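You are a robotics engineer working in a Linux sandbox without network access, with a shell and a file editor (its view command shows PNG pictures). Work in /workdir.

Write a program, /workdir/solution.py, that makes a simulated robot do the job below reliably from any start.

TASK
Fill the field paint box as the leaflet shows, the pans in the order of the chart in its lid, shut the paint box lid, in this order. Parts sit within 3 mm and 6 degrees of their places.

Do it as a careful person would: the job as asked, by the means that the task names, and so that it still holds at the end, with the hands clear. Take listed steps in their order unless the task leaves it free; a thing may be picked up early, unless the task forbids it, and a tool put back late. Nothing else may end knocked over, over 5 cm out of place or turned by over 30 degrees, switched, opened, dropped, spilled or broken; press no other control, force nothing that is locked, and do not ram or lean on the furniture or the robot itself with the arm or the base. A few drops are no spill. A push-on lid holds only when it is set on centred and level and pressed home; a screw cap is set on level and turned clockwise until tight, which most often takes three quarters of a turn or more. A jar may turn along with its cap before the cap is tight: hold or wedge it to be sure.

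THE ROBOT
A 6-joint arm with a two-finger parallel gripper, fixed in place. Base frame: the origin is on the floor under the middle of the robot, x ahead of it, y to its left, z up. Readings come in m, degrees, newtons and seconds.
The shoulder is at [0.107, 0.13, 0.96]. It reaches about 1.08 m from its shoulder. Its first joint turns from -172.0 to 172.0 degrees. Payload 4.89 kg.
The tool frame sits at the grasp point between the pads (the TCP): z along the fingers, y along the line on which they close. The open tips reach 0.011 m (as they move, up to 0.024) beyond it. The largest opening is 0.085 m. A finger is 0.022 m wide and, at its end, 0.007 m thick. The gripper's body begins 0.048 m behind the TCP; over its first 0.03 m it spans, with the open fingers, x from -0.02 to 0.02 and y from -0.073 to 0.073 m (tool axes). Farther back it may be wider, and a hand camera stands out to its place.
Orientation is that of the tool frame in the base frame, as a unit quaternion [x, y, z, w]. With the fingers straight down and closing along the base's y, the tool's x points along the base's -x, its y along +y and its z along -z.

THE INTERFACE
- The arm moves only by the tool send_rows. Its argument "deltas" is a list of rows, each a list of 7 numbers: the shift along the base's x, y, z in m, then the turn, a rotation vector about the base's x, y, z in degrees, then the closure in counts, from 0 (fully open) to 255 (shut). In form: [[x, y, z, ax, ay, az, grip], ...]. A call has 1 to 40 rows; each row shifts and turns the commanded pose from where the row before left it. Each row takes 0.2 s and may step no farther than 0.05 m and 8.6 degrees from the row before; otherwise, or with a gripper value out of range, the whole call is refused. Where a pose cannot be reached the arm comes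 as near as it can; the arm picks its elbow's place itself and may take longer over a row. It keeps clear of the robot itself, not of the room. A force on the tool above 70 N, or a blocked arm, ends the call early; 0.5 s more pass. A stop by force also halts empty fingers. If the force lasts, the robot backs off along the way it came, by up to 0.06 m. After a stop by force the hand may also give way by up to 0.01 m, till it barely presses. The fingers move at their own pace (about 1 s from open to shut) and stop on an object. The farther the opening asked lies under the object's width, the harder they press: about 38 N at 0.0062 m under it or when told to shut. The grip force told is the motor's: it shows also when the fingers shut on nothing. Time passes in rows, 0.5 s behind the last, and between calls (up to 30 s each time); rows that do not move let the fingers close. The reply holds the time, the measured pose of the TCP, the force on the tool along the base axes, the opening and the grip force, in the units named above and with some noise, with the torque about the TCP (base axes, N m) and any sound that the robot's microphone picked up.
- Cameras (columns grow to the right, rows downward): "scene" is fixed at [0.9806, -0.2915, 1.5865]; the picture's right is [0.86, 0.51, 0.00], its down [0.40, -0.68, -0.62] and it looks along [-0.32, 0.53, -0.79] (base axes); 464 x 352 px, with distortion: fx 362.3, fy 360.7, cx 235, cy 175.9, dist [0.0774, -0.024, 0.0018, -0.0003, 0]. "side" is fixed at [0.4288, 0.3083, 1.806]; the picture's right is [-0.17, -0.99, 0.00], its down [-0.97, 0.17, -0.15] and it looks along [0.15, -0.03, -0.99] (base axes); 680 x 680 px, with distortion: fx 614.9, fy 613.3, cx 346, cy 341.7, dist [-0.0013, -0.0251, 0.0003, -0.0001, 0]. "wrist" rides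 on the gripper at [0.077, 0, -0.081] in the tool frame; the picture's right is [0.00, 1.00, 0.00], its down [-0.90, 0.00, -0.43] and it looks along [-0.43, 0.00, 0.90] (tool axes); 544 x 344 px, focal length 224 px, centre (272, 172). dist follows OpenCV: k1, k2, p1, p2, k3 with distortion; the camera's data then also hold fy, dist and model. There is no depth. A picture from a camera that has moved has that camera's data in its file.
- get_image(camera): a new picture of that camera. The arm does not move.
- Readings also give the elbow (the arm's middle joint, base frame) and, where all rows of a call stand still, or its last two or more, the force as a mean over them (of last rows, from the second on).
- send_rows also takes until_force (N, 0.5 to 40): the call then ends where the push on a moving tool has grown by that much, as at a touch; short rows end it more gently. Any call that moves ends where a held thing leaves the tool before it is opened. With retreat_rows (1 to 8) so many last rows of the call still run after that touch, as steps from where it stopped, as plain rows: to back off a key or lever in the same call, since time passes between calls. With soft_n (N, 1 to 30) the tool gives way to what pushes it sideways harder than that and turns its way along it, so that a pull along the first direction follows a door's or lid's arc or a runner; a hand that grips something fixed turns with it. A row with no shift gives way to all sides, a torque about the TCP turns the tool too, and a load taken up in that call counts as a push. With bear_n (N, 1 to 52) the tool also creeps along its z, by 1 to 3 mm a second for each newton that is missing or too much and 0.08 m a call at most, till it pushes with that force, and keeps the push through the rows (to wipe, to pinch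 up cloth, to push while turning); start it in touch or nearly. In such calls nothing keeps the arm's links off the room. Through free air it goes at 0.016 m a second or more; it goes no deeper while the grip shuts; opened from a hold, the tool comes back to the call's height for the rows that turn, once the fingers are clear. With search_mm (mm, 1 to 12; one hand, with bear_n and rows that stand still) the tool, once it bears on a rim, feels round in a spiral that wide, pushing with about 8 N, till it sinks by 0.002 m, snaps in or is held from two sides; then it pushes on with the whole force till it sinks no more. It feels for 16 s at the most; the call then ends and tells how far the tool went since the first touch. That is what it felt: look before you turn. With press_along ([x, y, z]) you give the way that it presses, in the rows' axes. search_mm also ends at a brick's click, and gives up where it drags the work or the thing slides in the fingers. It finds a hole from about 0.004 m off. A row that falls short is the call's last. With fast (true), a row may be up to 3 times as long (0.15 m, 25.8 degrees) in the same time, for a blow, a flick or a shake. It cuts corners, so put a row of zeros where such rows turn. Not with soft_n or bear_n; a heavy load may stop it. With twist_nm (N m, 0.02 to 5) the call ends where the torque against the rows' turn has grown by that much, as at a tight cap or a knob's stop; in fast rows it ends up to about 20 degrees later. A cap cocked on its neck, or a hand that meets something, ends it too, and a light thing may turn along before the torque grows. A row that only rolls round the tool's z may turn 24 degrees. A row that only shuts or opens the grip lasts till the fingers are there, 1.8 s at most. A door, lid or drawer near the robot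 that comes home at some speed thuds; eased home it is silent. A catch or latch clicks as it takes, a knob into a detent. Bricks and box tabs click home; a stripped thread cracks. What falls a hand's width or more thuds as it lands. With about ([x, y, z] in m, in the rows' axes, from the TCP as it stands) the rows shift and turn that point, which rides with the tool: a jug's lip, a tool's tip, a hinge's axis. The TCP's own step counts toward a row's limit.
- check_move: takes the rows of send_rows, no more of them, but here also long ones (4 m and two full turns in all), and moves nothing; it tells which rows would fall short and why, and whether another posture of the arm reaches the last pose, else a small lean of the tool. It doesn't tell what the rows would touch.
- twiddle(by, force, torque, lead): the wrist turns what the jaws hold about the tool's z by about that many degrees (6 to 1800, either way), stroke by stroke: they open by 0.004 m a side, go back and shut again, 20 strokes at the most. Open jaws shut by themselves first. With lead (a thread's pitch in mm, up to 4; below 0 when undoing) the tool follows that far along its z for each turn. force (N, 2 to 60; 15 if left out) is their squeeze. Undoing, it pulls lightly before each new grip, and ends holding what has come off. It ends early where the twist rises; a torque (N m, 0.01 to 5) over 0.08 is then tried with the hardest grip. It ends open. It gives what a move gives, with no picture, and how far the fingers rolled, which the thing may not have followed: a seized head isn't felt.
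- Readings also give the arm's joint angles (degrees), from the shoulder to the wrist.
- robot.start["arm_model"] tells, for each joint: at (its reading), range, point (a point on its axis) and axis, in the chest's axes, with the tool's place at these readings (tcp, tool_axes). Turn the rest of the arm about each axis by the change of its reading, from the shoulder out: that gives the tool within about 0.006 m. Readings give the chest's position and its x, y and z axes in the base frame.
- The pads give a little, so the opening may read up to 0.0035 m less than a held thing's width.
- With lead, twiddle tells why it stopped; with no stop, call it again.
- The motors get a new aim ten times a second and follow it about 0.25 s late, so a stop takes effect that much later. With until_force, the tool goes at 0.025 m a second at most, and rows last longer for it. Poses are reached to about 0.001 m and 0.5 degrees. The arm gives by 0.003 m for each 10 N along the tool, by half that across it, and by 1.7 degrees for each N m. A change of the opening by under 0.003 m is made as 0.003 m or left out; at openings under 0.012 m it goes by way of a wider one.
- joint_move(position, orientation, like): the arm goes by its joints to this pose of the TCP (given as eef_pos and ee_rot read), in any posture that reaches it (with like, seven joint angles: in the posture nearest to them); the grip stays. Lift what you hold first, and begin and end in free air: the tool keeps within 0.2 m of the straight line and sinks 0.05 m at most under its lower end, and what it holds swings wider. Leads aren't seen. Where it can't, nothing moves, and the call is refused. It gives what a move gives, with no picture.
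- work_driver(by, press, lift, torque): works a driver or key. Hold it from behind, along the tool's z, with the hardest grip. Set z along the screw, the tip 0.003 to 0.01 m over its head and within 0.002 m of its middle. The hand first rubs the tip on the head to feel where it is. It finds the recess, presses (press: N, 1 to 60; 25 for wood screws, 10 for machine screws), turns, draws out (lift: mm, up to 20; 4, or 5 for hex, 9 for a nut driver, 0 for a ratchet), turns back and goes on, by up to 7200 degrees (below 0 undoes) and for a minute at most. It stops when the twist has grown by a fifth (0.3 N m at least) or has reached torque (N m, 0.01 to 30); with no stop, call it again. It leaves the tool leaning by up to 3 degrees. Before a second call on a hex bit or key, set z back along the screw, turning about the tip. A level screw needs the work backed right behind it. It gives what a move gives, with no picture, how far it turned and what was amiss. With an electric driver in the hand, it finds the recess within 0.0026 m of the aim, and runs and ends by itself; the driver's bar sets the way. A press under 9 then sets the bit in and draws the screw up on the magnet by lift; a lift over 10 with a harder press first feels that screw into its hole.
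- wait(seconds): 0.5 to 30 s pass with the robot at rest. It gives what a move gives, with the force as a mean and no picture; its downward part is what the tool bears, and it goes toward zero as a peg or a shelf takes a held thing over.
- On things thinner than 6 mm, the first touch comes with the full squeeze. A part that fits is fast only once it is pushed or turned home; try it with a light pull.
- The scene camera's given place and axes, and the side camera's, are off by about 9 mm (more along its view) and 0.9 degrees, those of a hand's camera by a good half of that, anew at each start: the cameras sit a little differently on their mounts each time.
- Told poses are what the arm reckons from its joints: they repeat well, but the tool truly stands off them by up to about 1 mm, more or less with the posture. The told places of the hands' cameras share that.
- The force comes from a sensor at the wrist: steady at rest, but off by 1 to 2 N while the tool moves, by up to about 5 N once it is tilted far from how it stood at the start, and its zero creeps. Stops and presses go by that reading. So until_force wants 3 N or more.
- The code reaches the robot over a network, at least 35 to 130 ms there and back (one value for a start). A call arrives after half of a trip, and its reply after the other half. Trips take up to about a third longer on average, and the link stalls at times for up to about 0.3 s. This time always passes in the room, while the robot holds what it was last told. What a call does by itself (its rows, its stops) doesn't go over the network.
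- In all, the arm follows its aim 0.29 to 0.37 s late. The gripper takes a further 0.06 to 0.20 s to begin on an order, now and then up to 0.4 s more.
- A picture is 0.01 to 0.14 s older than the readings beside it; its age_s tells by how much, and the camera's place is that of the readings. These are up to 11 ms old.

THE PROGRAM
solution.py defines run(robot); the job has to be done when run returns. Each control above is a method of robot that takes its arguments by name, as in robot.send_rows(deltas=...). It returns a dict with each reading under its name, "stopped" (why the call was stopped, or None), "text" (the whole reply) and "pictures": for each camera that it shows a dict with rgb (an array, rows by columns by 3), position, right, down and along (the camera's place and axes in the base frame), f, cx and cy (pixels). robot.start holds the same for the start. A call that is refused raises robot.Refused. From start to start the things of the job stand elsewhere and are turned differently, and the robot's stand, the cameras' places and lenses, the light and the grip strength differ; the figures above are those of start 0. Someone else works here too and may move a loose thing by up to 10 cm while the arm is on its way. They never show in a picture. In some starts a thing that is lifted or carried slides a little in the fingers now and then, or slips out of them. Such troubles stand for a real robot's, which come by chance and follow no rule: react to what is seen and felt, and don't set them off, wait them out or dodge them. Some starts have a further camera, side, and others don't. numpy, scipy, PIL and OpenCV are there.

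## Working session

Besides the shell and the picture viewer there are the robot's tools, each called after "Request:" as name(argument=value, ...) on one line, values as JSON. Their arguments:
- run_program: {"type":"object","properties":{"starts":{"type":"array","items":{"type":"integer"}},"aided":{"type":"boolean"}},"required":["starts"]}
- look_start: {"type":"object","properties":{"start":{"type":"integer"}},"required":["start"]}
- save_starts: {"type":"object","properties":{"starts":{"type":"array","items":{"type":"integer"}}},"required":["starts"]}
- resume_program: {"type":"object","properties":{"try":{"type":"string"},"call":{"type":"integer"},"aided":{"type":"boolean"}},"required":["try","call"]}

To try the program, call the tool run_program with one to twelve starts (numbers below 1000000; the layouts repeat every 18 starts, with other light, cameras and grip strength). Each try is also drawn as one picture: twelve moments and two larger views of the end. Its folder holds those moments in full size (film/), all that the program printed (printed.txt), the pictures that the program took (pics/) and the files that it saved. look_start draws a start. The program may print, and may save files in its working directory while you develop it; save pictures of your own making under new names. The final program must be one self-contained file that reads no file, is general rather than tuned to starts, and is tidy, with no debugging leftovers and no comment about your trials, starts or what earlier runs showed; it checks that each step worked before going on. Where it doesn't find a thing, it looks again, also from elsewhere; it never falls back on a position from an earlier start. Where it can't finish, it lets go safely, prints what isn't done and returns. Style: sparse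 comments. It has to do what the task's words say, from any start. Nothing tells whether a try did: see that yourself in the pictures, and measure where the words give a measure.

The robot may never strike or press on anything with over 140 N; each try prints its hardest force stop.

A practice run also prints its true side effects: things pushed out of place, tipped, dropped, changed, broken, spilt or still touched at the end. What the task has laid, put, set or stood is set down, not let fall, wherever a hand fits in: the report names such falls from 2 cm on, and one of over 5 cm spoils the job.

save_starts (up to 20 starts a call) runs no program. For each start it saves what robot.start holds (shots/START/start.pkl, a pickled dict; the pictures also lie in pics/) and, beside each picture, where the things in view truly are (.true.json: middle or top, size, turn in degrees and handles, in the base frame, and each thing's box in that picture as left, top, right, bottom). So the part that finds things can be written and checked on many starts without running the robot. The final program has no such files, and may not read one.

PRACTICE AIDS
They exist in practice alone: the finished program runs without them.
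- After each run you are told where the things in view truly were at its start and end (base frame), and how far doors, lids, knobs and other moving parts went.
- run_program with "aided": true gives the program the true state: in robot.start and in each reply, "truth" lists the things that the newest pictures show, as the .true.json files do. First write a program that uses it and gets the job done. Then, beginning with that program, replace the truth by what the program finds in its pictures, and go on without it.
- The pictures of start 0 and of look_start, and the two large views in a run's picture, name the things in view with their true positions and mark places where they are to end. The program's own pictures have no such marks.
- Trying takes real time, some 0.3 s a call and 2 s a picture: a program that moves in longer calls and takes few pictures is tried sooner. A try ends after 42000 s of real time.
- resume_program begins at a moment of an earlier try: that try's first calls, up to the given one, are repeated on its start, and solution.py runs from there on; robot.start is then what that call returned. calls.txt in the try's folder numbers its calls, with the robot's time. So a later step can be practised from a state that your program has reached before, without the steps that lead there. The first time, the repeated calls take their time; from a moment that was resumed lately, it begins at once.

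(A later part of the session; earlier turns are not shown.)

```bash
cd /workdir && cat src/p9_job.py src/p7_bench.py
```

```text
# ---------------------------------------------------------------- the job

STEPS = [(Holder, None), *[(Pan, k) for k in range(len(CELLS))], *[(kind, None) for kind in (Cup, Sponge, Brush, Tube)]]
CENTRED, NEAR_ENOUGH, TOLERANCE, STRAIGHT_ENOUGH = 1.4, 2.4, 3.0, 5.0
FORK, LAST_ANGLE, FIRM_PRESS, HARDEST_PRESS, CLEAR_HEIGHT = 34.0, 5.7, 12.0, 48.0, 150.0


def name_of(kind, colour):
    return kind.name if colour is None else f"{kind.name} {colour + 1}"


class Job:
    def __init__(self, robot):
        self.arm = Arm(robot)
        self.bench = Bench(self.arm)
        self.hand, self.shut, self.placings = Hand(self.bench), False, collections.Counter()

    def sits_well(self, thing):
        """The cup and the sponge have wide bays, so more is asked of them at first."""
        distance, angle = thing.misfit(self.bench.seat(thing))
        allowed = CENTRED + 0.3 * self.placings[type(thing)] if type(thing) in (Cup, Sponge) else NEAR_ENOUGH
        return thing.fit > thing.sure - 0.2 and distance < min(allowed, NEAR_ENOUGH) and angle < STRAIGHT_ENOUGH

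    def gauge(self, thing, view):
        bench, thing.stowed = self.bench, True
        bench.track(view)
        thing.gauge(view, bench.screens(), bench.seat(thing))
        thing.stowed = self.sits_well(thing)
        log("verify", thing.fit, thing.at - bench.seat(thing)[:3, 3], thing.misfit(bench.seat(thing)))

    def view_down(self, target, distance):
        view = self.bench.look_at(target, distance, lambda d: 200 * abs(d[1]) + 100 * abs(d[0]))
        if view is None:
            raise Trouble("there is no view of the box")
        return view

    def centre(self, rod):
        """Measure a rod in its bay, and nudge it until it lies in the middle."""
        for nudges_left in range(7, -1, -1):
            self.gauge(rod, self.view_down(self.bench.seat(rod)[:3, 3], 150))
            seat = self.bench.seat(rod)
            rod.stowed = rod.fit > rod.sure and rod.in_bay(seat)
            if not rod.stowed or not nudges_left or rod.misfit(seat)[0] < CENTRED + 0.07 * (7 - nudges_left):
                break
            self.hand.nudge(rod, seat)

    def neighbours(self, thing):
        """The loose things that may be in the fingers' way, nearest first."""
        gaps = {t: clearance(np.eye(4)[None], thing.blocks(), t.blocks(), 60)[0]
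                for t in self.bench.things if t is not thing and not t.stowed}
        return sorted((t for t in gaps if gaps[t] < 35), key=gaps.get)

    def advance(self, thing, views):
        """One transfer that brings the thing to its seat, or nearer to that."""
        hand, named = self.hand, type(thing) is not Pan or thing.colour is not None
        if isinstance(thing, Rod) and thing.in_bay(self.bench.seat(thing)):
            return self.centre(thing)
        thing.stowed = named and self.sits_well(thing)
        if thing.stowed:
            return
        transfer = named and hand.to_seat(thing)
        for other in () if transfer else [thing, *self.neighbours(thing)]:
            transfer = hand.to_stage(other)
            if transfer:
                thing = other
                break
        if not transfer:
            return hand.drag(thing)
        log("plan", thing.name, thing.colour, lean(transfer.pick.T), transfer.grip.width, transfer.pick.opening, transfer.stage is not None and transfer.stage[:3, 3])
        hand.take(thing, transfer, views)
        hand.put(thing, transfer.grip, transfer.stage)
        self.placings[type(thing)] += transfer.stage is None
        if transfer.stage is None and isinstance(thing, Rod):
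            self.centre(thing)
        elif transfer.stage is None:
            self.arm.grip(min(self.arm.gap + 20, 55))
            self.gauge(thing, self.arm.look())

    def stow(self, kind, colour):
        troubles = collections.Counter()
        for _ in range(16):
            try:
                thing, views = self.bench.locate(kind, colour)
                self.advance(thing, views)
                if thing.stowed:
                    return
            except Trouble as trouble:
                self.hand.recover()
                troubles[str(trouble)] += 1
                if troubles[str(trouble)] == (1 if isinstance(trouble, NotFound) else 5):
                    break
        log("TROUBLE gave up")
        print(f"The {name_of(kind, colour)} is not stowed:", "; ".join(troubles) or "it does not sit in its place")

    def fork_pose(self, angle, yaw):
        """The open fingers astride the lid's free edge."""
        edge_middle = apply(self.bench.box @ lid_pose(angle), (0, 19 - 2 * BOX_Y, LID_DEPTH / 2))
        return (shift(*edge_middle) @ attitude(self.bench.box) @ turn(X, np.clip(80 - angle, 0, 40))
                @ tool_pose((0, 0, 0), yaw) @ shift(z=-tip_reach(FORK)))

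    def lower_lid(self):
        """Push the lid over its dead point, and let it down on the front finger."""
        arm, bench = self.arm, self.bench
        ways = [[self.fork_pose(a, yaw) for a in np.linspace(bench.lid_angle, LAST_ANGLE, 40)] for yaw in (0, 180)]
        way = min(ways, key=lambda w: abs(arm.solve(w)[2]).max())
        if not bench.plan.travel(shift(z=40) @ way[0], FORK):
            raise Trouble("there is no way to the lid")
        if arm.move(way[0], stride=5, until_force=TOUCH) and arm.send(way, until_force=10):
            arm.move(shift(y=-16) @ way[-1], stride=2)
            arm.move(shift(y=-26, z=45) @ way[-1])
        else:
            arm.move(arm.aimed @ shift(z=-50), stride=5)

    def lid_is_open(self):
        """Whether the chart still shows where it did."""
        lid = self.bench.lid
        view = self.bench.look_at(apply(lid, SWATCHES.mean(0) - 40 * Z), 220, lambda d: 2 * between(d, 1.5 * Z - Y))
        if view is None:
            raise Trouble("there is no view of the lid")
        found = align(lambda x: [inv(view.pose) @ lid @ twist(x)], [(view, LID)], (3, 3, 3, 1, 1, 1))[1]
        log("lid open", share(found, 40))
        return share(found, 40) > 0.45

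    def press_lid(self):
        """Press on the lid's front until its catch has clicked and it sinks no more; feel that it stays down."""
        arm, clicked, height, self.bench.lid_angle = self.arm, False, HOVER, 0.0
        front = (0, 12 - BOX_Y, BOX_TOP + LID_DEPTH + tip_reach(0))
        tops = [self.bench.box @ tool_pose(front, yaw) for yaw in (0, 180)]
        top = min(tops, key=lambda T: abs(arm.solve(T)[2][0]))
        if not self.bench.plan.travel(shift(z=30) @ top, 0):
            raise Trouble("there is no way to the lid")
        for push in arm.creep(top, 11, 1.0, 18):
            clicked |= "click" in arm.heard
            before, height = height, arm.pose[2, 3] - top[2, 3]
            log("press", 0, height, push, arm.heard)
            if height < -3 or push > (FIRM_PRESS if clicked and before - height < 0.5 else HARDEST_PRESS):
                break
        arm.move(shift(z=9) @ top, stride=4)
        touched = any(push > 2.5 for push in arm.creep(top, 9, 1.0, 5))
        self.shut = touched and abs(arm.pose[2, 3] - top[2, 3]) < 2.5
        log("feel", touched, arm.pose[2, 3] - top[2, 3], arm.force)
        arm.move(shift(z=CLEAR_HEIGHT) @ top)

    def shut_lid(self):
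        is_open = True
        for _ in range(3):
            if is_open:
                self.lower_lid()
                is_open = self.lid_is_open()
            if not is_open:
                self.press_lid()
            if self.shut:
                return

    def still_stowed(self, thing, views):
        seat = self.bench.seat(thing)
        for view in sorted(views, key=lambda v: norm(v.eye - thing.at)):
            other = copy.copy(thing)
            other.gauge(view, self.bench.screens(), seat)
            log("final", thing.name, thing.colour, other.fit, other.at - seat[:3, 3], other.misfit(seat))
            if other.fit > thing.sure - 0.2:
                thing.T = other.T
                return thing.misfit(seat)[0] < NEAR_ENOUGH
        return False

    def check_box(self):
        """Look over all that has been stowed, and more closely where that leaves a doubt."""
        bench = self.bench
        views = [self.view_down((x, -15, 10), 170) for x in (-45, 55)]
        for view in views:
            bench.track(view)
        for thing in bench.things:
            if thing.stowed and type(thing) is not Holder and not self.still_stowed(thing, views):
                self.gauge(thing, self.view_down(thing.at, 140))
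        log("box", bench.box[:3, 3], rotvec(bench.box))

    def steps_left(self):
        things = [self.bench.get(*step) for step in STEPS]
        return [step for step, thing in zip(STEPS, things) if not (thing and thing.stowed)]

    def fill(self):
        for step in self.steps_left():
            self.stow(*step)
            if STEPS[0] in self.steps_left():
                raise Trouble("the holder is not in the box")

    def work(self):
        self.bench.take_stock()
        log("stock", len(self.bench.things), self.bench.leaflet.T[:3, 3])
        self.fill()
        self.check_box()
        self.fill()
        if not self.steps_left():
            self.shut_lid()

    def report(self):
        undone = [name_of(*step) for step in self.steps_left()]
        undone += [f"centring the {name_of(type(t), t.colour)}" for t in self.bench.things
                   if t.stowed and t.misfit(self.bench.seat(t))[0] > TOLERANCE]
        undone += ["shutting the lid"] * (not self.shut)
        print(f"Not done: {', '.join(undone)}." if undone else "The box is filled and shut.")


def run(robot):
    job = Job(robot)
    try:
        job.work()
    except Exception as trouble:
        print("Stopped:", trouble)
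        job.hand.recover()
    job.report()


# ---------------------------------------------------------------- the work place

MAT_THICK, LEAFLET_LEAN = 11.0, 31.0
HIGH, USUAL_HEIGHT = 1100.0, 760.0
TRACKING, HOLDER_PLAY = (3, 3, 0.7, 0.05, 0.05, 2), 1.5
SURVEY = [(0, -90), (-200, -40), (-340, -60), (-310, 150), (-70, 200), (70, 200), (310, 150), (340, -60), (200, -40)]
BEHIND_LID = [(-80, 150), (0, 130), (80, 150)]
SEARCH = [(0, 0), (-170, -120), (-400, -120), (-400, 60), (-380, 230), (-200, 220), (-190, 60), (190, 60), (200, 220),
          (380, 230), (400, 60), (400, -120), (170, -120), (0, -150)]


def leaflet_block(T, xs):
    return Block.span(xs, (0, 40), (0, 310)).moved(T @ shift(z=-MAT_THICK) @ turn(X, -LEAFLET_LEAN))


class Bench:
    """What is known of the work place, and the looking that keeps it up to date."""

    def __init__(self, arm):
        self.arm, self.plan = arm, Planner(arm, self.obstacles)
        self.box, self.lid_angle, self.chart = np.eye(4), LID_OPEN, None
        self.things, self.last_seen, self.falls, self.puzzling_views = [], {}, [], []
        # Until they have been seen, the mat and the leaflet are taken to be larger and nearer.
        self.mat = Block.span((-500, 500), (-250, 250), (-MAT_THICK, 0))
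        self.leaflet = leaflet_block(shift(y=255), (-350, 350))
        self.fixtures = [Block.span((sx * (BOX_X - 20), sx * (BOX_X + 7)), (sy * BOX_Y, sy * (BOX_Y + 7)), (0, 9))
                         for sx in (-1, 1) for sy in (-1, 1)]
        self.fixtures += [Block.span((sx * BOX_X, sx * (BOX_X + 7)), (sy * (BOX_Y - 20), sy * BOX_Y), (0, 9))
                          for sx in (-1, 1) for sy in (-1, 1)]

    @property
    def lid(self):
        return self.box @ lid_pose(self.lid_angle)

    def screens(self):
        return [*moved(LID.blocks, self.lid), self.leaflet]

    def obstacles(self, skip=()):
        blocks = [Block.span((-900, 900), (-900, 900), (-200, -MAT_THICK)), self.mat, *self.fixtures, *self.screens()]
        blocks += moved(BOX.blocks, self.box)
        return blocks + [b for t in self.things if t not in skip and not t.held for b in t.blocks()]

    def levels(self, point):
        """The heights of what a thing there may be lying on."""
        if max(abs(point[:2]) - (BOX_X, BOX_Y)) < 0:
            plate = [BOX_FLOOR + PLATE] * bool(point[0] < SIDE_DIVIDER and point[1] > FRONT_DIVIDER)
            return [BOX_FLOOR, *plate, BOX_FLOOR + CELL_TOP, BOX_TOP]
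        beyond = max(abs(point[:2] - self.mat.T[:2, 3]) - self.mat.half[:2])
        return [0.0] * bool(beyond < 18) + [-MAT_THICK] * bool(beyond > -10)

    def get(self, kind, colour=None):
        return next((t for t in self.things if type(t) is kind and t.colour == colour), None)

    def seat(self, thing):
        """Where the thing belongs."""
        if type(thing) is Pan:
            return self.get(Holder).T @ shift(*CELLS[thing.colour], PLATE + thing.rise)
        return self.box @ thing.place

    def move_stowed(self, motion, kinds=KINDS):
        for thing in self.things:
            if thing.stowed and type(thing) in kinds:
                thing.T = motion @ thing.T

    def track(self, view):
        """Bring the poses of the box and of what is stowed in it up to date."""
        holder, camera = self.get(Holder), inv(view.pose)
        hiding = [b.grown(2.0 * (t is not holder)) for t in self.things if t.stowed or t.held for b in t.blocks()]
        for start in (self.box, np.eye(4)):
            items = [(view, BOX, moved(hiding, inv(start))), (view, LID, moved(hiding, inv(self.lid)))]
            x, found = align(lambda x: [camera @ start @ twist(x) @ T for T in (np.eye(4), lid_pose(self.lid_angle))],
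                             items, TRACKING)
            log("track box", x, share(found[:1]), share(found[1:]), [len(f) for f in found])
            if share(found, 40) > 0.5:
                self.move_stowed(start @ twist(x) @ inv(self.box))
                self.box = start @ twist(x)
                break
        if holder and holder.stowed:
            self.track_holder(holder, view)

    def track_holder(self, holder, view):
        """The pans hide most of its cross edges; where few are left, two fits have to agree."""
        camera, seat, fits = inv(view.pose), self.seat(holder), []
        hiding = [b.grown(2.0) for t in self.things if t is not holder and (t.stowed or t.held) for b in t.blocks()]
        for start in (holder.T, seat):
            items = [(view, HOLDER.facing(way), moved(hiding + moved(BOX.blocks, self.box), inv(start)))
                     for way in (X, Y)]
            x, found = align(lambda x: [camera @ start @ twist(x)] * 2, items, TRACKING, (3, 2, 2))
            fits.append((min(f.sum() * (share([f]) > 0.45) for f in found), start @ twist(x)))
        support, T = max(fits, key=lambda fit: fit[0])
        agreed = support > 10 and norm((fits[0][1] - fits[1][1])[:2, 3]) < 0.5
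        log("track holder", [(s, (inv(seat) @ F)[:3, 3]) for s, F in fits], agreed)
        if support > 24 or (agreed and abs(T - seat)[:2, 3].max() < HOLDER_PLAY):
            self.move_stowed(T @ inv(holder.T), (Holder, Pan))

    def look_at(self, target, distance, wish):
        """A view of the target, or None. wish rates the directions to the camera, lower being better."""
        target = np.array(target, float)
        opening = 45.0 if abs(target[0]) < 150 and target[1] > BOX_Y else WIDEST
        for pose in itertools.islice(self.plan.viewpoints(target, distance, opening, self.screens(), wish), 6):
            if self.plan.travel(pose, opening):
                return self.arm.look()
        return None

    def survey(self, targets, distance, wish=lambda d: 0.8 * between(d, Z)):
        views = [self.look_at((x, y, 0), distance, wish) for x, y in targets]
        return [v for v in views if v is not None]

    def find_box(self):
        """Look from high up, first to where the scene camera points."""
        arm = self.arm
        scene = told_pose(arm.robot.start["pictures"]["scene"])
        aim = scene[:3, 3] + scene[:3, 2] * (USUAL_HEIGHT - scene[2, 3]) / scene[2, 2] - arm.kinematics.shoulder
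        for aside, farther in itertools.product((0, 15, -15, 40, -40, 70, -70), (20, 150, -120)):
            yaw = bearing(aim) + aside
            out = np.clip(norm(aim[:2]) + farther, 350, 800) * turn(Z, yaw)[:2, 0]
            arm.move(shift(z=max(0, HIGH - arm.aimed[2, 3])) @ arm.aimed,
                     tool_pose((*arm.kinematics.shoulder[:2] + out, HIGH), yaw))
            view = arm.look()
            box = spot_box(view)
            if box is not None:
                arm.rig.work = box
                return view
        raise Trouble("the paint box was not found")

    def measure_box(self):
        arm, views = self.arm, [self.find_box()]
        for yaw, pitch, distance in ((90, 25, 250), (45, 10, 270), (5, -8, 270), (90, -15, 270), (135, 10, 270),
                                     (175, -8, 270), (90, 5, 230)):
            T = tool_pose((0, 0, 0), yaw, pitch)
            camera = T @ arm.rig.mount
            T = shift(*np.array([0, 70, 50]) - distance * camera[:3, 2] - camera[:3, 3]) @ T
            if self.plan.travel(self.plan.within_reach(T), WIDEST):
                views.append(arm.look())
        self.lid_angle = calibrate(arm.rig, views)
        self.chart = read_chart(views, self.lid)
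        return views

    def measure_ground(self, views):
        """The mat and the leaflet are where the wood of the table ends."""
        def wood(z):
            tops = [v.from_above(z, moved(LID.blocks, self.lid))["yellow"] for v in views]
            return np.fmax.reduce([np.where(t > 145, np.nan, t) for t in tops])

        xs, ys, top = GRID[0, :, 0], GRID[:, 0, 1], wood(0)
        sides = []
        for ticks, band in ((xs, top[abs(ys) < 110]), (ys, top[:, abs(abs(xs) - 220) < 70].T)):
            bare = ndimage.uniform_filter1d(np.float32((band > 114).sum(0) > 0.6 * np.isfinite(band).sum(0)), 5) > 0.5
            sides.append([min(ticks[bare & (s * ticks > 100)], key=abs, default=s * 500) for s in (-1, 1)])
        self.mat = Block.span(*sides, (-MAT_THICK, 0))

        paper = ndimage.binary_opening((wood(-MAT_THICK) < 114) & (ys > sides[1][1] + 15)[:, None], np.ones((25, 9)))
        columns = np.flatnonzero(paper.any(0) & (abs(xs) < 400))
        if len(columns) > 150:
            foot = np.column_stack([xs[columns], ys[paper[:, columns].argmax(0)]])
            lines = [flat(*a, 0, bearing(b - a)) for a, b in zip(foot[::8], foot[100::8])]
            offsets = [apply(inv(T), np.pad(foot, ((0, 0), (0, 1)))) for T in lines]
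            T, offset = max(zip(lines, offsets), key=lambda line: (abs(line[1][:, 1]) < 4).sum())
            along = offset[abs(offset[:, 1]) < 4, 0]
            self.leaflet = leaflet_block(T @ shift(y=-4), (min(along.min(), along.max() - 420) - 10,
                                                           max(along.max(), along.min() + 420) + 10))

    def take_stock(self):
        views = self.measure_box()[:1] + self.survey(SURVEY, 280)
        self.measure_ground(views)
        self.observe(views[1:])
        for thing in self.things:
            T = flat(*thing.at[:2], 0, bearing(thing.T[:3, 0]))
            if type(thing) is Holder:
                self.fixtures.append(Block.span((-90, 90), (-48, 48), (0, max(1, thing.at[2] - 0.5))).moved(T))
            if type(thing) is Brush:
                self.fixtures += [Block.span((s * 29, s * 39), (-13, 13), (0, 13)).moved(T) for s in (-1, 1)]

    def plausible(self, thing):
        """Rules out look-alikes: the box's bays, the holder's cells, and what lies far from the mat."""
        holder = self.get(Holder)
        if type(thing) is Pan and thing.in_box and thing.upper_face:
            if all(norm((thing.at - fall)[:2]) > 80 for fall in self.falls):
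                return False
        if holder and holder.stowed and type(thing) in (Pan, Cup):
            ray = thing.at - thing.eye
            behind = apply(inv(holder.T), thing.at + ray * (holder.at[2] + CELL_TOP - thing.at[2]) / ray[2])
            if max(abs(behind[:2]) - HOLDER_HALF) < 0:
                return thing.seen > 1 and thing.fit > 0.8 and thing.lowest > holder.at[2] + PLATE - 2
        return self.mat.distance(thing.at) < 140 and apply(inv(self.leaflet.T), thing.at)[1] < 0

    def gone(self, thing, views):
        """Whether views that take in its place fail to show it."""
        screens = self.screens()
        views = [v for v in views if norm(v.eye - thing.at) < 330
                 and v.sees(thing.at + 1.1 * thing.half.max() * RING, screens).all()]
        return bool(views) and copy.copy(thing).refine(views, screens).fit < thing.sure - 0.2

    def observe(self, views, hints=()):
        """Bring the list of loose things up to date with these views."""
        screens = self.screens()
        for kind in KINDS:
            own = [t for t in self.things if type(t) is kind]
            stowed = [t for t in own if t.stowed]
            if stowed and kind is not Pan:
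                continue
            masked = [b for t in self.things if type(t) not in (kind, Pan) and not (t.stowed and type(t) is Holder)
                      for b in t.blocks()]
            found = find(kind, views, screens, self.levels, masked, stowed, hints, self.plausible)
            for thing in found if kind is Pan else ():
                if thing.tone is not None:
                    misfit = norm(self.chart - thing.tone, axis=1)
                    thing.colour = int(misfit.argmin()) if misfit.min() < 0.8 else -1
            kept = [t for t in own if not t.stowed and all(norm(t.at - f.at) > 16 for f in found)
                    and not self.gone(t, views)]
            things = list(stowed)
            for thing in sorted(found + kept, key=lambda t: -t.merit - 0.1 * (t in found and t.seen > 1)):
                unnamed = kind is Pan and thing.colour is None
                if thing.colour != -1 and (unnamed or all(t.colour != thing.colour for t in things)):
                    things.append(thing)
                    self.last_seen[kind, thing.colour] = thing.at
            spare = [t for t in things if kind is Pan and t.colour is None]
            spare = spare[len(CELLS) - len(things) + len(spare):]
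            self.things = [t for t in self.things if type(t) is not kind] + [t for t in things if t not in spare]

    def candidate(self, kind, colour):
        """The thing asked for, or else a pan whose paint does not show."""
        unnamed = [t for t in self.things if type(t) is kind and t.colour is None]
        return self.get(kind, colour) or max(unnamed, key=lambda t: t.merit, default=None)

    def inspect(self, thing):
        """Two close views from different sides. Gives the thing, if it is still there, and the views."""
        distance = max(150, 2.4 * thing.half.max())
        views, self.puzzling_views = self.puzzling_views, []
        for _ in range(2):
            earlier = [unit(v.eye - thing.at) for v in views]
            views += filter(None, [self.look_at(thing.at, distance, lambda d: thing.view_cost(d, earlier))])
        self.things.remove(thing)
        self.observe(views, [thing])
        near = [t for t in self.things if type(t) is type(thing) and not t.stowed and norm(t.at - thing.at) < 30]
        return min(near, key=lambda t: norm(t.at - thing.at), default=None), views

    def locate(self, kind, colour):
        """The candidate and close views of it. If it is missing, it is looked for ever more widely."""
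        def aslant(direction):
            return abs(between(direction, Z) - 30)

        rounds = [([], 0)]
        if (kind, colour) in self.last_seen:
            x, y, _ = self.last_seen[kind, colour]
            rounds += [([(x, y), (x + 70, y), (x - 70, y)], 230)]
        rounds += [(BEHIND_LID, 200, aslant)] + [(SURVEY[i:i + 3], 260) for i in range(0, len(SURVEY), 3)]
        rounds += [(SEARCH[i:i + 2], 200, aslant) for i in range(0, len(SEARCH), 2)]
        for sweep in rounds:
            self.observe(self.survey(*sweep))
            for _ in range(5):
                thing = self.candidate(kind, colour)
                if thing:
                    thing, views = self.inspect(thing)
                    log("==", kind.name, colour, thing and (thing.colour, thing.at, thing.fit, thing.seen, thing.level, between(thing.T[:3, 2], Z)))
                if thing and thing.colour in (colour, None):
                    return thing, views
        raise NotFound("it was not found")
```

```bash
cd /workdir && cat sheet.py | head -30; cat offl.py t_tl.py; sed -n 155,245p runs/035_start1032/calls.txt | cut -c1-170; P=runs/035_start1032/pics; python sheet.py v/a.png 3 1 $P/164_wrist.png $P/166_wrist.png $P/168_wrist.png $P/170_wrist.png $P/176_wrist.png $P/184_wrist.png $P/186_wrist.png $P/192_wrist.png $P/205_wrist.png
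```

```text
import sys,pickle,cv2,numpy as np
def load(f):
    if f.endswith('.pkl'):
        o=pickle.load(open(f,'rb')); return list(o['pictures'].values())[0]['rgb'][:,:,::-1]
    return cv2.imread(f)
if __name__=='__main__':
    out,n,sc=sys.argv[1],int(sys.argv[2]),float(sys.argv[3])
    l=[]
    for f in sys.argv[4:]:
        im=cv2.resize(load(f),None,fx=sc,fy=sc,interpolation=cv2.INTER_CUBIC if sc>1 else cv2.INTER_AREA)
        if l: im=cv2.resize(im,l[0].shape[1::-1])
        cv2.putText(im,f.split('/')[-1][:-4],(3,14),0,0.5,(0,255,255),1); l.append(im)
    while len(l)%n: l.append(np.zeros_like(l[0]))
    cv2.imwrite(out,np.vstack([np.hstack(l[i:i+n]) for i in range(0,len(l),n)]))
from dev import *
from PIL import Image
def offline(run_pics,run_log):
    L,arm,V=load(run_log)
    d=L['views'][5]; pic=L['calls'][d['call']][2]['pictures']['wrist']
    off=inv(told_pose(pic))@d['tool']
    def view(c,gap=85):
        j=json.load(open(f'/workdir/runs/{run_pics}/pics/{c:03d}_wrist.json'))
        j['rgb']=np.array(Image.open(f'/workdir/runs/{run_pics}/pics/{c:03d}_wrist.png').convert('RGB'))
        v=View(j,arm.rig,told_pose(j)@off,gap); v.call=c; return v
    def tool(c):
        j=json.load(open(f'/workdir/runs/{run_pics}/pics/{c:03d}_wrist.json'))
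        return inv(arm.rig.work)@told_pose(j)@off
    cs=sorted(int(os.path.basename(f).split('_')[0]) for f in glob.glob(f'/workdir/runs/{run_pics}/pics/*_wrist.json'))
    return L,arm,V,view,tool,cs
import glob,json,os,sys,numpy as np
run,hx,hy,a,lo,hi=sys.argv[1],*map(float,sys.argv[2:])
c,s=np.cos(np.radians(a)),np.sin(np.radians(a)); R=np.array([[c,-s],[s,c]]); o=np.array([hx,hy])+R@[235.4,-119.9]
out=[]
for f in sorted(glob.glob(f'/workdir/runs/{run}/pics/*_wrist.json'),key=lambda f:int(os.path.basename(f).split('_')[0])):
    n=int(os.path.basename(f).split('_')[0]); j=json.load(open(f))
    if not lo<=n<=hi: continue
    p=1000*np.array(j['position']); al=np.array(j['along']); t=p+al*(757-p[2])/al[2]
    w=R.T@(t[:2]-o); out.append(f"{n}:({w[0]:.0f},{w[1]:.0f},{p[2]-751:.0f})")
print(' '.join(out))
155 393.7 s send_rows
156 394.8 s send_rows
157 396.1 s send_rows
158 396.3 s get_image
159 397.6 s send_rows
160 402.0 s send_rows
161 410.8 s send_rows
162 413.5 s send_rows
163 413.7 s get_image
164 416.2 s send_rows
165 416.4 s get_image
166 437.6 s send_rows
167 446.4 s send_rows
168 447.7 s send_rows
169 447.9 s get_image
170 449.2 s send_rows
171 454.2 s send_rows
172 463.0 s send_rows
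173 471.7 s send_rows
174 472.6 s send_rows
175 472.8 s get_image
176 475.3 s send_rows
177 475.4 s get_image
178 496.1 s send_rows
179 504.9 s send_rows
180 506.2 s send_rows
181 506.4 s get_image
182 507.9 s send_rows
183 512.6 s send_rows
184 521.4 s send_rows
185 530.0 s send_rows
186 530.1 s get_image
187 532.6 s send_rows
188 532.8 s get_image
189 553.9 s send_rows
190 562.6 s send_rows
191 563.8 s send_rows
192 565.1 s send_rows
193 565.2 s get_image
194 566.6 s send_rows
195 577.6 s send_rows
196 578.7 s send_rows
197 580.6 s send_rows
198 580.8 s get_image
199 584.8 s send_rows
200 584.9 s get_image
201 590.5 s send_rows
202 593.4 s send_rows
203 593.6 s get_image
204 595.5 s send_rows
205 597.9 s send_rows
206 599.6 s send_rows
207 599.7 s get_image
208 601.9 s send_rows
209 605.6 s send_rows
210 605.8 s get_image
211 607.6 s send_rows
212 609.3 s send_rows
213 611.0 s send_rows
214 612.8 s send_rows
215 614.5 s send_rows
216 617.0 s send_rows
217 618.6 s send_rows
218 620.5 s send_rows
219 622.2 s send_rows
220 622.4 s get_image
221 627.5 s send_rows
222 629.3 s send_rows
223 629.4 s get_image
224 634.1 s send_rows
225 634.2 s get_image
226 638.3 s send_rows
227 643.0 s send_rows
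228 643.2 s get_image
229 645.7 s send_rows
230 648.1 s send_rows
231 649.8 s send_rows
232 650.0 s get_image
233 652.3 s send_rows
234 656.0 s send_rows
235 656.2 s get_image
236 658.1 s send_rows
237 659.9 s send_rows
238 662.8 s send_rows
239 664.3 s send_rows
240 666.3 s send_rows
241 668.0 s send_rows
242 670.4 s send_rows
243 670.5 s get_image
244 674.5 s send_rows
245 674.7 s get_image
```

View /workdir/v/a.png

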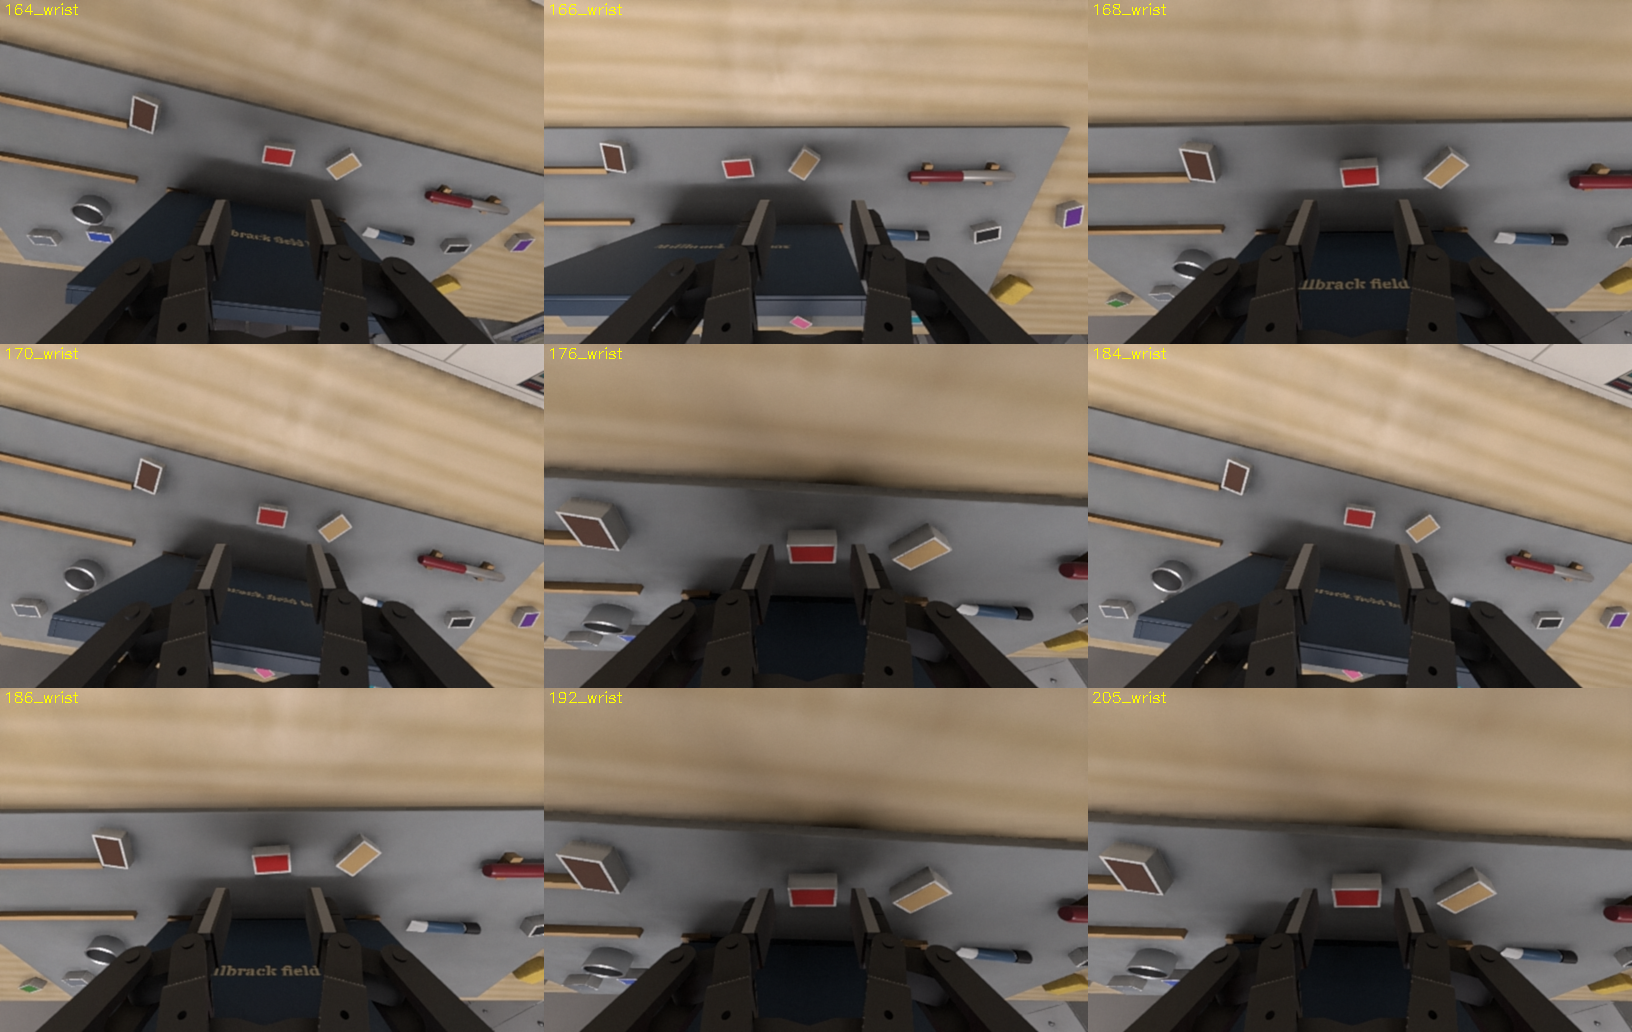

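```bash
cd /workdir && cat src/p3_vision.py; sed -n 1,215p src/p4_things.py
```

```text
# ---------------------------------------------------------------- pictures

GRID_STEP, GRID_HEIGHT = 1.25, 6.0
GRID = np.stack(np.meshgrid(np.arange(-530, 520, GRID_STEP), np.arange(-220, 420, GRID_STEP), 0), -1)[:, :, 0]


def sample(image, pixels):
    return cv2.remap(image, np.float32(pixels), None, cv2.INTER_LINEAR, borderMode=cv2.BORDER_REPLICATE)


class Rig:
    """What all views share: the work frame, the camera's pose on the tool and the light's colour."""

    def __init__(self, mount):
        self.work, self.mount, self.light = np.eye(4), mount, np.ones(3, np.float32)


def told_pose(picture):
    u, _, v = np.linalg.svd([picture["right"], picture["down"], picture["along"]])
    return frame(1000 * np.asarray(picture["position"]), *(u @ v))


class View:
    """A picture of the hand camera; tool is the TCP's pose in the base frame."""

    def __init__(self, picture, rig, tool, gap):
        self.rig, self.tool, self.gap, self.rgb = rig, tool, gap, picture["rgb"]
        self.linear = cv2.GaussianBlur(255 * (np.float32(self.rgb) / 255) ** 2.2, (0, 0), 0.6)
        self.focal = picture["f"]
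        self.centre = np.array([picture["cx"], picture["cy"]]) - 0.5
        self.update()

    def update(self):
        r, g, b = np.moveaxis(self.linear / self.rig.light, 2, 0)
        self.channels = {"white": np.minimum(np.minimum(r, g), b), "warm": r,
                         "yellow": 100 + 100 * (g - b) / (g + b + 1), "red": 100 + 100 * (r - g) / (r + g + 1)}
        self.blind = self.cover(finger_blocks(self.gap) + HAND_BODY[:1], inv(self.rig.mount), 0.8)

    def cover(self, blocks, to_camera=None, grow=0.0):
        """A mask of the pixels that these blocks take up."""
        to_camera = inv(self.pose) if to_camera is None else to_camera
        mask = np.zeros(self.rgb.shape[:2], np.uint8)
        for block in blocks:
            points = apply(to_camera, block.grown(grow).skin(max(block.half) / 2))
            points = points[points[:, 2] > 10]
            if len(points):
                cv2.fillConvexPoly(mask, cv2.convexHull(np.int32(self.pixels(points).round())), 1)
        return mask

    @property
    def pose(self):
        return inv(self.rig.work) @ self.tool @ self.rig.mount

    @property
    def eye(self):
        return self.pose[:3, 3]

    def pixels(self, points):
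        """Where points, given in the camera's frame, lie in the picture."""
        return points[..., :2] / np.maximum(points[..., 2:], 1.0) * self.focal + self.centre

    def project(self, points):
        return self.pixels(apply(inv(self.pose), points))

    def rays(self, pixels):
        p = (np.asarray(pixels, float).reshape(-1, 2) - self.centre) / self.focal
        return np.column_stack([p, np.ones(len(p))]) @ self.pose[:3, :3].T

    def on_level(self, pixels, z):
        rays = self.rays(pixels)
        return self.eye + rays * (z - self.eye[2]) / rays[:, 2:]

    def shows(self, pixels, fingers=True, margin=3):
        height, width = self.blind.shape
        u, v = np.moveaxis(pixels, -1, 0)
        inside = (u > margin) & (v > margin) & (u < width - 1 - margin) & (v < height - 1 - margin)
        if fingers:
            inside &= self.blind[np.int32(v * inside + 0.5), np.int32(u * inside + 0.5)] == 0
        return inside

    def sees(self, points, blocks=()):
        points = np.asarray(points, float).reshape(-1, 3)
        seen = self.shows(self.project(points))
        for block in blocks:
            seen &= ~block.hides(points, self.eye)
        return seen

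    def colours(self, points):
        """The colours at these points, as under white light."""
        return sample(self.linear, self.project(np.reshape(points, (-1, 1, 3))))[:, 0] / self.rig.light

    def from_above(self, z, screens):
        """The channels, redrawn on the grid at that height; nan where it is not seen."""
        points = apply(inv(self.pose), GRID + z * Z)
        at = self.pixels(points)
        hidden = sample(self.blind | self.cover(screens, grow=2), at) > 0
        seen = self.shows(at, False) & ~hidden & (points[..., 2] > 30) & (points[..., 2] < 520)
        return {name: np.where(seen, sample(c, at), np.nan) for name, c in self.channels.items()}


class Sighting:
    """A shape's edges as matched in one view, for a pose in the camera's frame."""

    def __init__(self, view, shape, T, reach, blocks=(), fingers=True):
        points, eye = shape.points, inv(T)[:3, 3]
        at = view.pixels(apply(T, points))
        keep = view.shows(at, fingers, reach + 2)
        keep &= (unit(eye - points) * shape.normal).sum(1) > 0.12
        for block in [*shape.blocks, *blocks]:
            keep[keep] = ~block.hides(points[keep], eye)
        self.view, self.play, self.points, at = view, shape.play, points[keep], at[keep]
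        along = unit(view.pixels(apply(T, self.points + 0.1 * shape.along[keep])) - at)
        out = view.pixels(apply(T, self.points + 0.1 * shape.out[keep])) - at
        self.normal = unit(out - along * (out * along).sum(1, keepdims=True))

        steps = np.arange(-reach - 1, reach + 1.01, 0.5)
        line = at[:, None] + steps[:, None] * self.normal[:, None]
        profile = line[..., 0]
        if len(at):
            profile = sum(sample(view.channels[shape.channel], line + k * along[:, None]) for k in (-1, 0, 1)) / 3
        slope = profile[:, :-2] - profile[:, 2:]
        slope = np.where(shape.signed[keep, None], slope, abs(slope))
        left, middle, right = slope[:, :-2], slope[:, 1:-1], slope[:, 2:]
        steps = steps[2:-2]
        merit = np.where((middle >= left) & (middle > right), np.sqrt(np.maximum(middle, 0)), 0)
        best = np.arange(len(at)), (merit * np.exp(-0.5 * (steps / reach) ** 2)).argmax(1)
        bend = np.maximum(2 * middle[best] - left[best] - right[best], 1e-6)
        offset = steps[best[1]] + np.clip(0.25 * (right[best] - left[best]) / bend, -0.5, 0.5)
        contrast = merit[best] ** 2 / (profile.mean(1) + 4)
        self.weight = np.clip((contrast - 0.015) / 0.06, 0, 1)
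        if shape.swells:
            offset -= np.clip(offset @ self.weight / (self.weight.sum() + 1), 0, 1.2)
        self.target = at + offset[:, None] * self.normal

    def errors(self, T):
        return ((self.view.pixels(apply(T, self.points)) - self.target) * self.normal).sum(1)

    def agrees(self, T):
        return self.weight * (abs(self.errors(T)) < self.play)


def align(place, items, slack, reaches=(5, 3, 2)):
    """Find the values x for which shapes, posed by place(x), lie on their edges.

    items holds the other arguments of a Sighting for each of these poses; slack
    is how far each value may be from 0. Also gives how well each item agrees.
    """
    slack = np.asarray(slack, float)
    x = np.zeros(len(slack))
    for reach in reaches:
        sightings = [Sighting(item[0], item[1], T, reach, *item[2:]) for item, T in zip(items, place(x))]

        def errors(values):
            return np.concatenate([s.errors(T) for s, T in zip(sightings, place(values))])

        weight, r = np.concatenate([s.weight for s in sightings]), errors(x)
        J = np.column_stack([(errors(x + 1e-3 * d) - r) / 1e-3 for d in np.eye(len(x))])
        step = np.zeros(len(x))
        for scale in np.geomspace(reach / 2, max(0.3, reach / 8), 6):
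            w = weight / (1 + ((r + J @ step) / scale) ** 2) / scale
            step = -np.linalg.solve((J.T * w) @ J + np.diag(slack ** -2), (J.T * w) @ r + x / slack ** 2)
        x += step
    return x, [s.agrees(T) for s, T in zip(sightings, place(x))]


def share(agreements, least=12):
    """The part of the visible edge points that was found in place."""
    return sum(a.sum() for a in agreements) / max(least, sum(len(a) for a in agreements))



# ---------------------------------------------------------------- the loose things

Grip = collections.namedtuple("Grip", "T width cost")
FROM_ABOVE = turn(Y, 180)


def grip_at(T, width, pitch, depth, offset=0.0, cost=0.0):
    """The jaws close along T's y; the tips, pitched from T's z, pass its origin by depth."""
    return Grip(T @ turn(Y, pitch) @ shift(offset, 0, depth - tip_reach(width)), width, cost)


class Thing:
    """A loose part.

    rise is how high its frame is over a level support. drops are the heights from which it may
    be let go, and lead is how far it then slides back. tremor is the shift and the turn in the
    fingers that a view cannot tell from none.
    """

    name, half, rise, sure, squeeze = "", np.zeros(3), 0.0, 0.7, 3.0
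    slack, reaches = (6, 6, 5, 12, 12, 12), (5, 3, 2)
    alike = [np.eye(4), turn(Z, 180)]
    drops, entry, lead = (0.6, 1.2, 2.0, 3.0), BOX_TOP - BOX_FLOOR, 0.0
    colour, skews, springy, tremor = None, False, False, (1.2, 4.0)

    def __init__(self, T):
        self.T, self.fit, self.seen, self.eye = T, 0.0, 0, None
        self.level = self.held = self.stowed = False

    @property
    def at(self):
        return self.T[:3, 3]

    @property
    def in_box(self):
        return max(abs(self.at[:2]) - (BOX_X, BOX_Y)) < 0

    @property
    def lowest(self):
        return lowest(self.blocks())

    @property
    def merit(self):
        return self.fit + 0.04 * min(self.seen, 3) + 0.04 * self.level

    @property
    def solids(self):
        return [Block(np.eye(4), self.half)]

    def blocks(self):
        return moved(self.solids, self.T)

    def refine(self, views, screens, slack=None, reaches=None, axes=np.eye(4)):
        """Fit the pose to the views that show it; fit then tells how well they agree."""
        views = [v for v in views if self.held or v.sees(self.at + 0.5 * self.half.max() * RING, screens).mean() > 0.4]
        views = sorted(views, key=lambda v: norm(v.eye - self.at))[:4]
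        views = [v for v in views if norm(v.eye - self.at) < max(400, 1.3 * norm(views[0].eye - self.at))]
        self.fit, self.seen, self.level = 0.0, len(views), False
        if views:
            self.eye, T, back = views[0].eye, self.T, inv(self.T)
            cameras, pivot = [inv(v.pose) for v in views], frame(self.at, *axes[:3, :3].T)
            items = [(v, self.shape(apply(back, v.eye)), moved(screens, back), not self.held) for v in views]

            def place(x):
                self.T = pivot @ twist(x) @ inv(pivot) @ T
                return [camera @ self.T for camera in cameras]

            slack = slack or np.multiply(self.slack, (1, 1, 0.15 if len(views) == 1 else 1, 1, 1, 1))
            found = align(place, items, slack, reaches or self.reaches)[1]
            self.fit = share(found, 0.5 * len(items[0][1].points))
        return self

    def gauge(self, view, screens, seat):
        """Measure where it lies in its seat."""
        self.refine([view], screens, (3, 3, 0.1, 1, 1, 4))

    def view_cost(self, direction, earlier):
        """How little a view from that direction adds to those from the earlier ones."""
        return sum(3 * max(0, 35 - between(direction, e)) for e in earlier)

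    def misfit(self, goal):
        """How far, and by what angle, it is from that pose."""
        return norm(self.at - goal[:3, 3]), min(norm(rotvec(inv(goal) @ self.T @ A)) for A in self.alike)

    def check(self, views, screens):
        """Whether its colours bear out what its edges say."""
        return True

    def lying(self):
        """The nearest level attitude, and its height over the support."""
        return swing(self.T[:3, 2], Z) @ attitude(self.T), self.rise

    def rest_on(self, levels, views, screens):
        """Take it to lie flat on one of these levels, unless the views say otherwise."""
        R, rise = self.lying()
        z, tilt = min(levels, key=lambda z: abs(z + rise - self.at[2])) + rise, norm(rotvec(R @ inv(self.T)))
        if self.eye is not None and abs(z - self.at[2]) < 9 and tilt < 18:
            other, ray = copy.copy(self), self.at - self.eye
            other.T = shift(*self.at + ray * (z - self.at[2]) / ray[2]) @ R
            other.refine(views, screens, (4, 4, 0.05, 0.02, 0.02, 8), (3, 2))
            if other.fit > self.fit - (0.12 if abs(z - self.at[2]) < 2.5 and tilt < 8 else 0.04):
                self.T, self.fit, self.level = other.T, other.fit, True
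        return self

    def restings(self):
        """The ways to set it down for a new grip, the most useful first."""
        return [shift(z=self.rise)]

    def faces_gripped(self):
        return [(FROM_ABOVE, 2 * self.half[1]), (turn(Z, 90) @ FROM_ABOVE, 2 * self.half[0])]

    def loose_grips(self):
        """Grips by two opposite faces, from any side, rated by how much the pads cover."""
        grips = []
        for T, width in self.faces_gripped():
            face = Block(np.eye(4), abs(self.half @ abs(T[:3, :3])) * (1, 0, 1)).skin(1.5)
            for pitch, depth, offset in itertools.product(range(0, 360, 5), (4.5, 2, -1, -4), (0, 4, -4)):
                x, _, z = apply(turn(Y, -pitch), face).T
                area = 2.0 * ((abs(x - offset) < PAD_HALF) & (z < depth)).sum()
                if area > 45:
                    grips += [grip_at(T @ turn(Z, side), width, sign * pitch, depth, sign * offset, 2500 / area)
                              for side, sign in ((0, 1), (180, -1))]
        return grips


class Holder(Thing):
    name, half, solids, squeeze = "pan holder", np.array([*HOLDER_HALF, 0]), HOLDER.blocks, 4.0
    slack, reaches, sure = (8, 8, 5, 2, 2, 4), (8, 5, 3, 2), 0.6
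    alike, drops, tremor = [np.eye(4)], (0.3,), (0.5, 0.7)
    place = shift(-23.3, 12.3, BOX_FLOOR)

    def shape(self, eye):
        return HOLDER

    @classmethod
    def guesses(cls, view, top, levels):
        white = np.where(abs(top["yellow"] - 100) < 17, top["white"], np.nan)
        for factor in (1.5, 2, 2.6) if np.isfinite(white).any() else ():
            mask = ndimage.binary_closing(white > factor * np.nanpercentile(white, 35), iterations=3)
            for at, yaw in blobs(mask, (150, 185), (105, 140), 40):
                yield cls(flat(*at, wrap(yaw, 180)))

    def grips(self):
        rib = shift(z=CELL_TOP + 1.5) @ FROM_ABOVE
        return [grip_at(rib @ turn(Z, side), 2 * RIB_HALF[1], pitch, -corner_dip(pitch), cost=2 * abs(pitch))
                for side in (0, 180) for pitch in (0, 10, -10, 20, -20)]

    loose_grips = grips


class Cup(Thing):
    name, half, rise, squeeze = "water cup", np.array([18.0, 18.0, 9.0]), 9.0, 2.5
    slack, sure = (5, 5, 5, 10, 10, 0.01), 0.55
    rim = Shape([ring(18.0, 9.0), ring(16.6, 9.0, bright=False)], swells=True)
    solids = [Block(turn(Z, a), (17.4, 4.7, 9)) for a in range(0, 180, 30)]
    alike = [turn(Z, a) for a in range(0, 360, 15)]
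    place = shift(83.1, 42.4, BOX_FLOOR + rise)

    def shape(self, eye):
        return self.rim

    @classmethod
    def guesses(cls, view, top, levels):
        for z in (7, 13, 19):
            white = np.log(view.from_above(z, ())["white"] + 4)
            white = np.float32(np.where(np.isfinite(top["white"] + white), white, 0))
            ridge = np.minimum(cv2.morphologyEx(white, cv2.MORPH_TOPHAT, np.ones((5, 5))), 0.2)
            arcs = [sum(np.roll(ridge, np.int32(np.round(p[:2] / GRID_STEP)), (0, 1)) for p in arc)
                    for arc in np.split(ring(17.3, 0, count=32), 4)]
            merit = (np.min(arcs, 0) + np.mean(arcs, 0)) / (16 * 0.2)
            peaks = np.argwhere((merit == ndimage.maximum_filter(merit, 25)) & (merit > 0.3))
            for v, u in sorted(peaks, key=lambda p: -merit[tuple(p)])[:3]:
                yield cls(shift(*GRID[v, u, :2], z - cls.rise))

    def misfit(self, goal):
        return norm(self.at - goal[:3, 3]), between(self.T[:3, 2], Z)

    def grips(self):
        return [grip_at(A @ FROM_ABOVE, 36, 0, -3.0) for A in self.alike]

    def loose_grips(self):
        return [grip_at(FROM_ABOVE, 36, pitch, depth, cost=10 - depth)
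                for pitch in range(-45, 46, 15) for depth in (3, 0, -3)]


class Sponge(Thing):
    name, half, rise, squeeze = "sponge", np.array([17.0, 22.0, 8.5]), 8.5, 12.0
    reaches, skews, springy = (7, 5, 3, 2), True, True
    rounding = 2 * unit(Block(np.eye(4), (1, 1, 1)).skin(1))
    hull = (Block(np.eye(4), half - 2).corners()[:, None] + rounding).reshape(-1, 3)
    place = shift(83.1, -17.8, BOX_FLOOR + rise)

    def shape(self, eye):
        return Shape([hull_edges(self.hull, eye)], channel="yellow", swells=True, play=1.5)

    @classmethod
    def guesses(cls, view, top, levels):
        for at, yaw in blobs(top["yellow"] > 148, (36, 68), (27, 56)):
            tilts = [0 * X] + [18 * d for d in (X, -X, Y, -Y)] * (len(levels(at)) > 1)
            for tilt, z, quarter in itertools.product(tilts, levels(at), (90, 0)):
                centre = view.on_level(view.project(at), z + cls.rise + 0.15 * norm(tilt))[0]
                yield cls(shift(*centre) @ turn(tilt) @ turn(Z, yaw + quarter))

    def grips(self):
        return [grip_at(A @ FROM_ABOVE, 44, pitch, 0.5 - corner_dip(pitch), cost=abs(pitch))
                for A in self.alike for pitch in (0, 12, -12)]


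class Rod(Thing):
    """A round thing along x. Its bay is too narrow for the fingers, so it is let go at the rim.

    waists are the places to grip it, each with its width. crest is where a finger tip
    presses on it to nudge it, and gearing how much farther the tip then has to go sideways.
```

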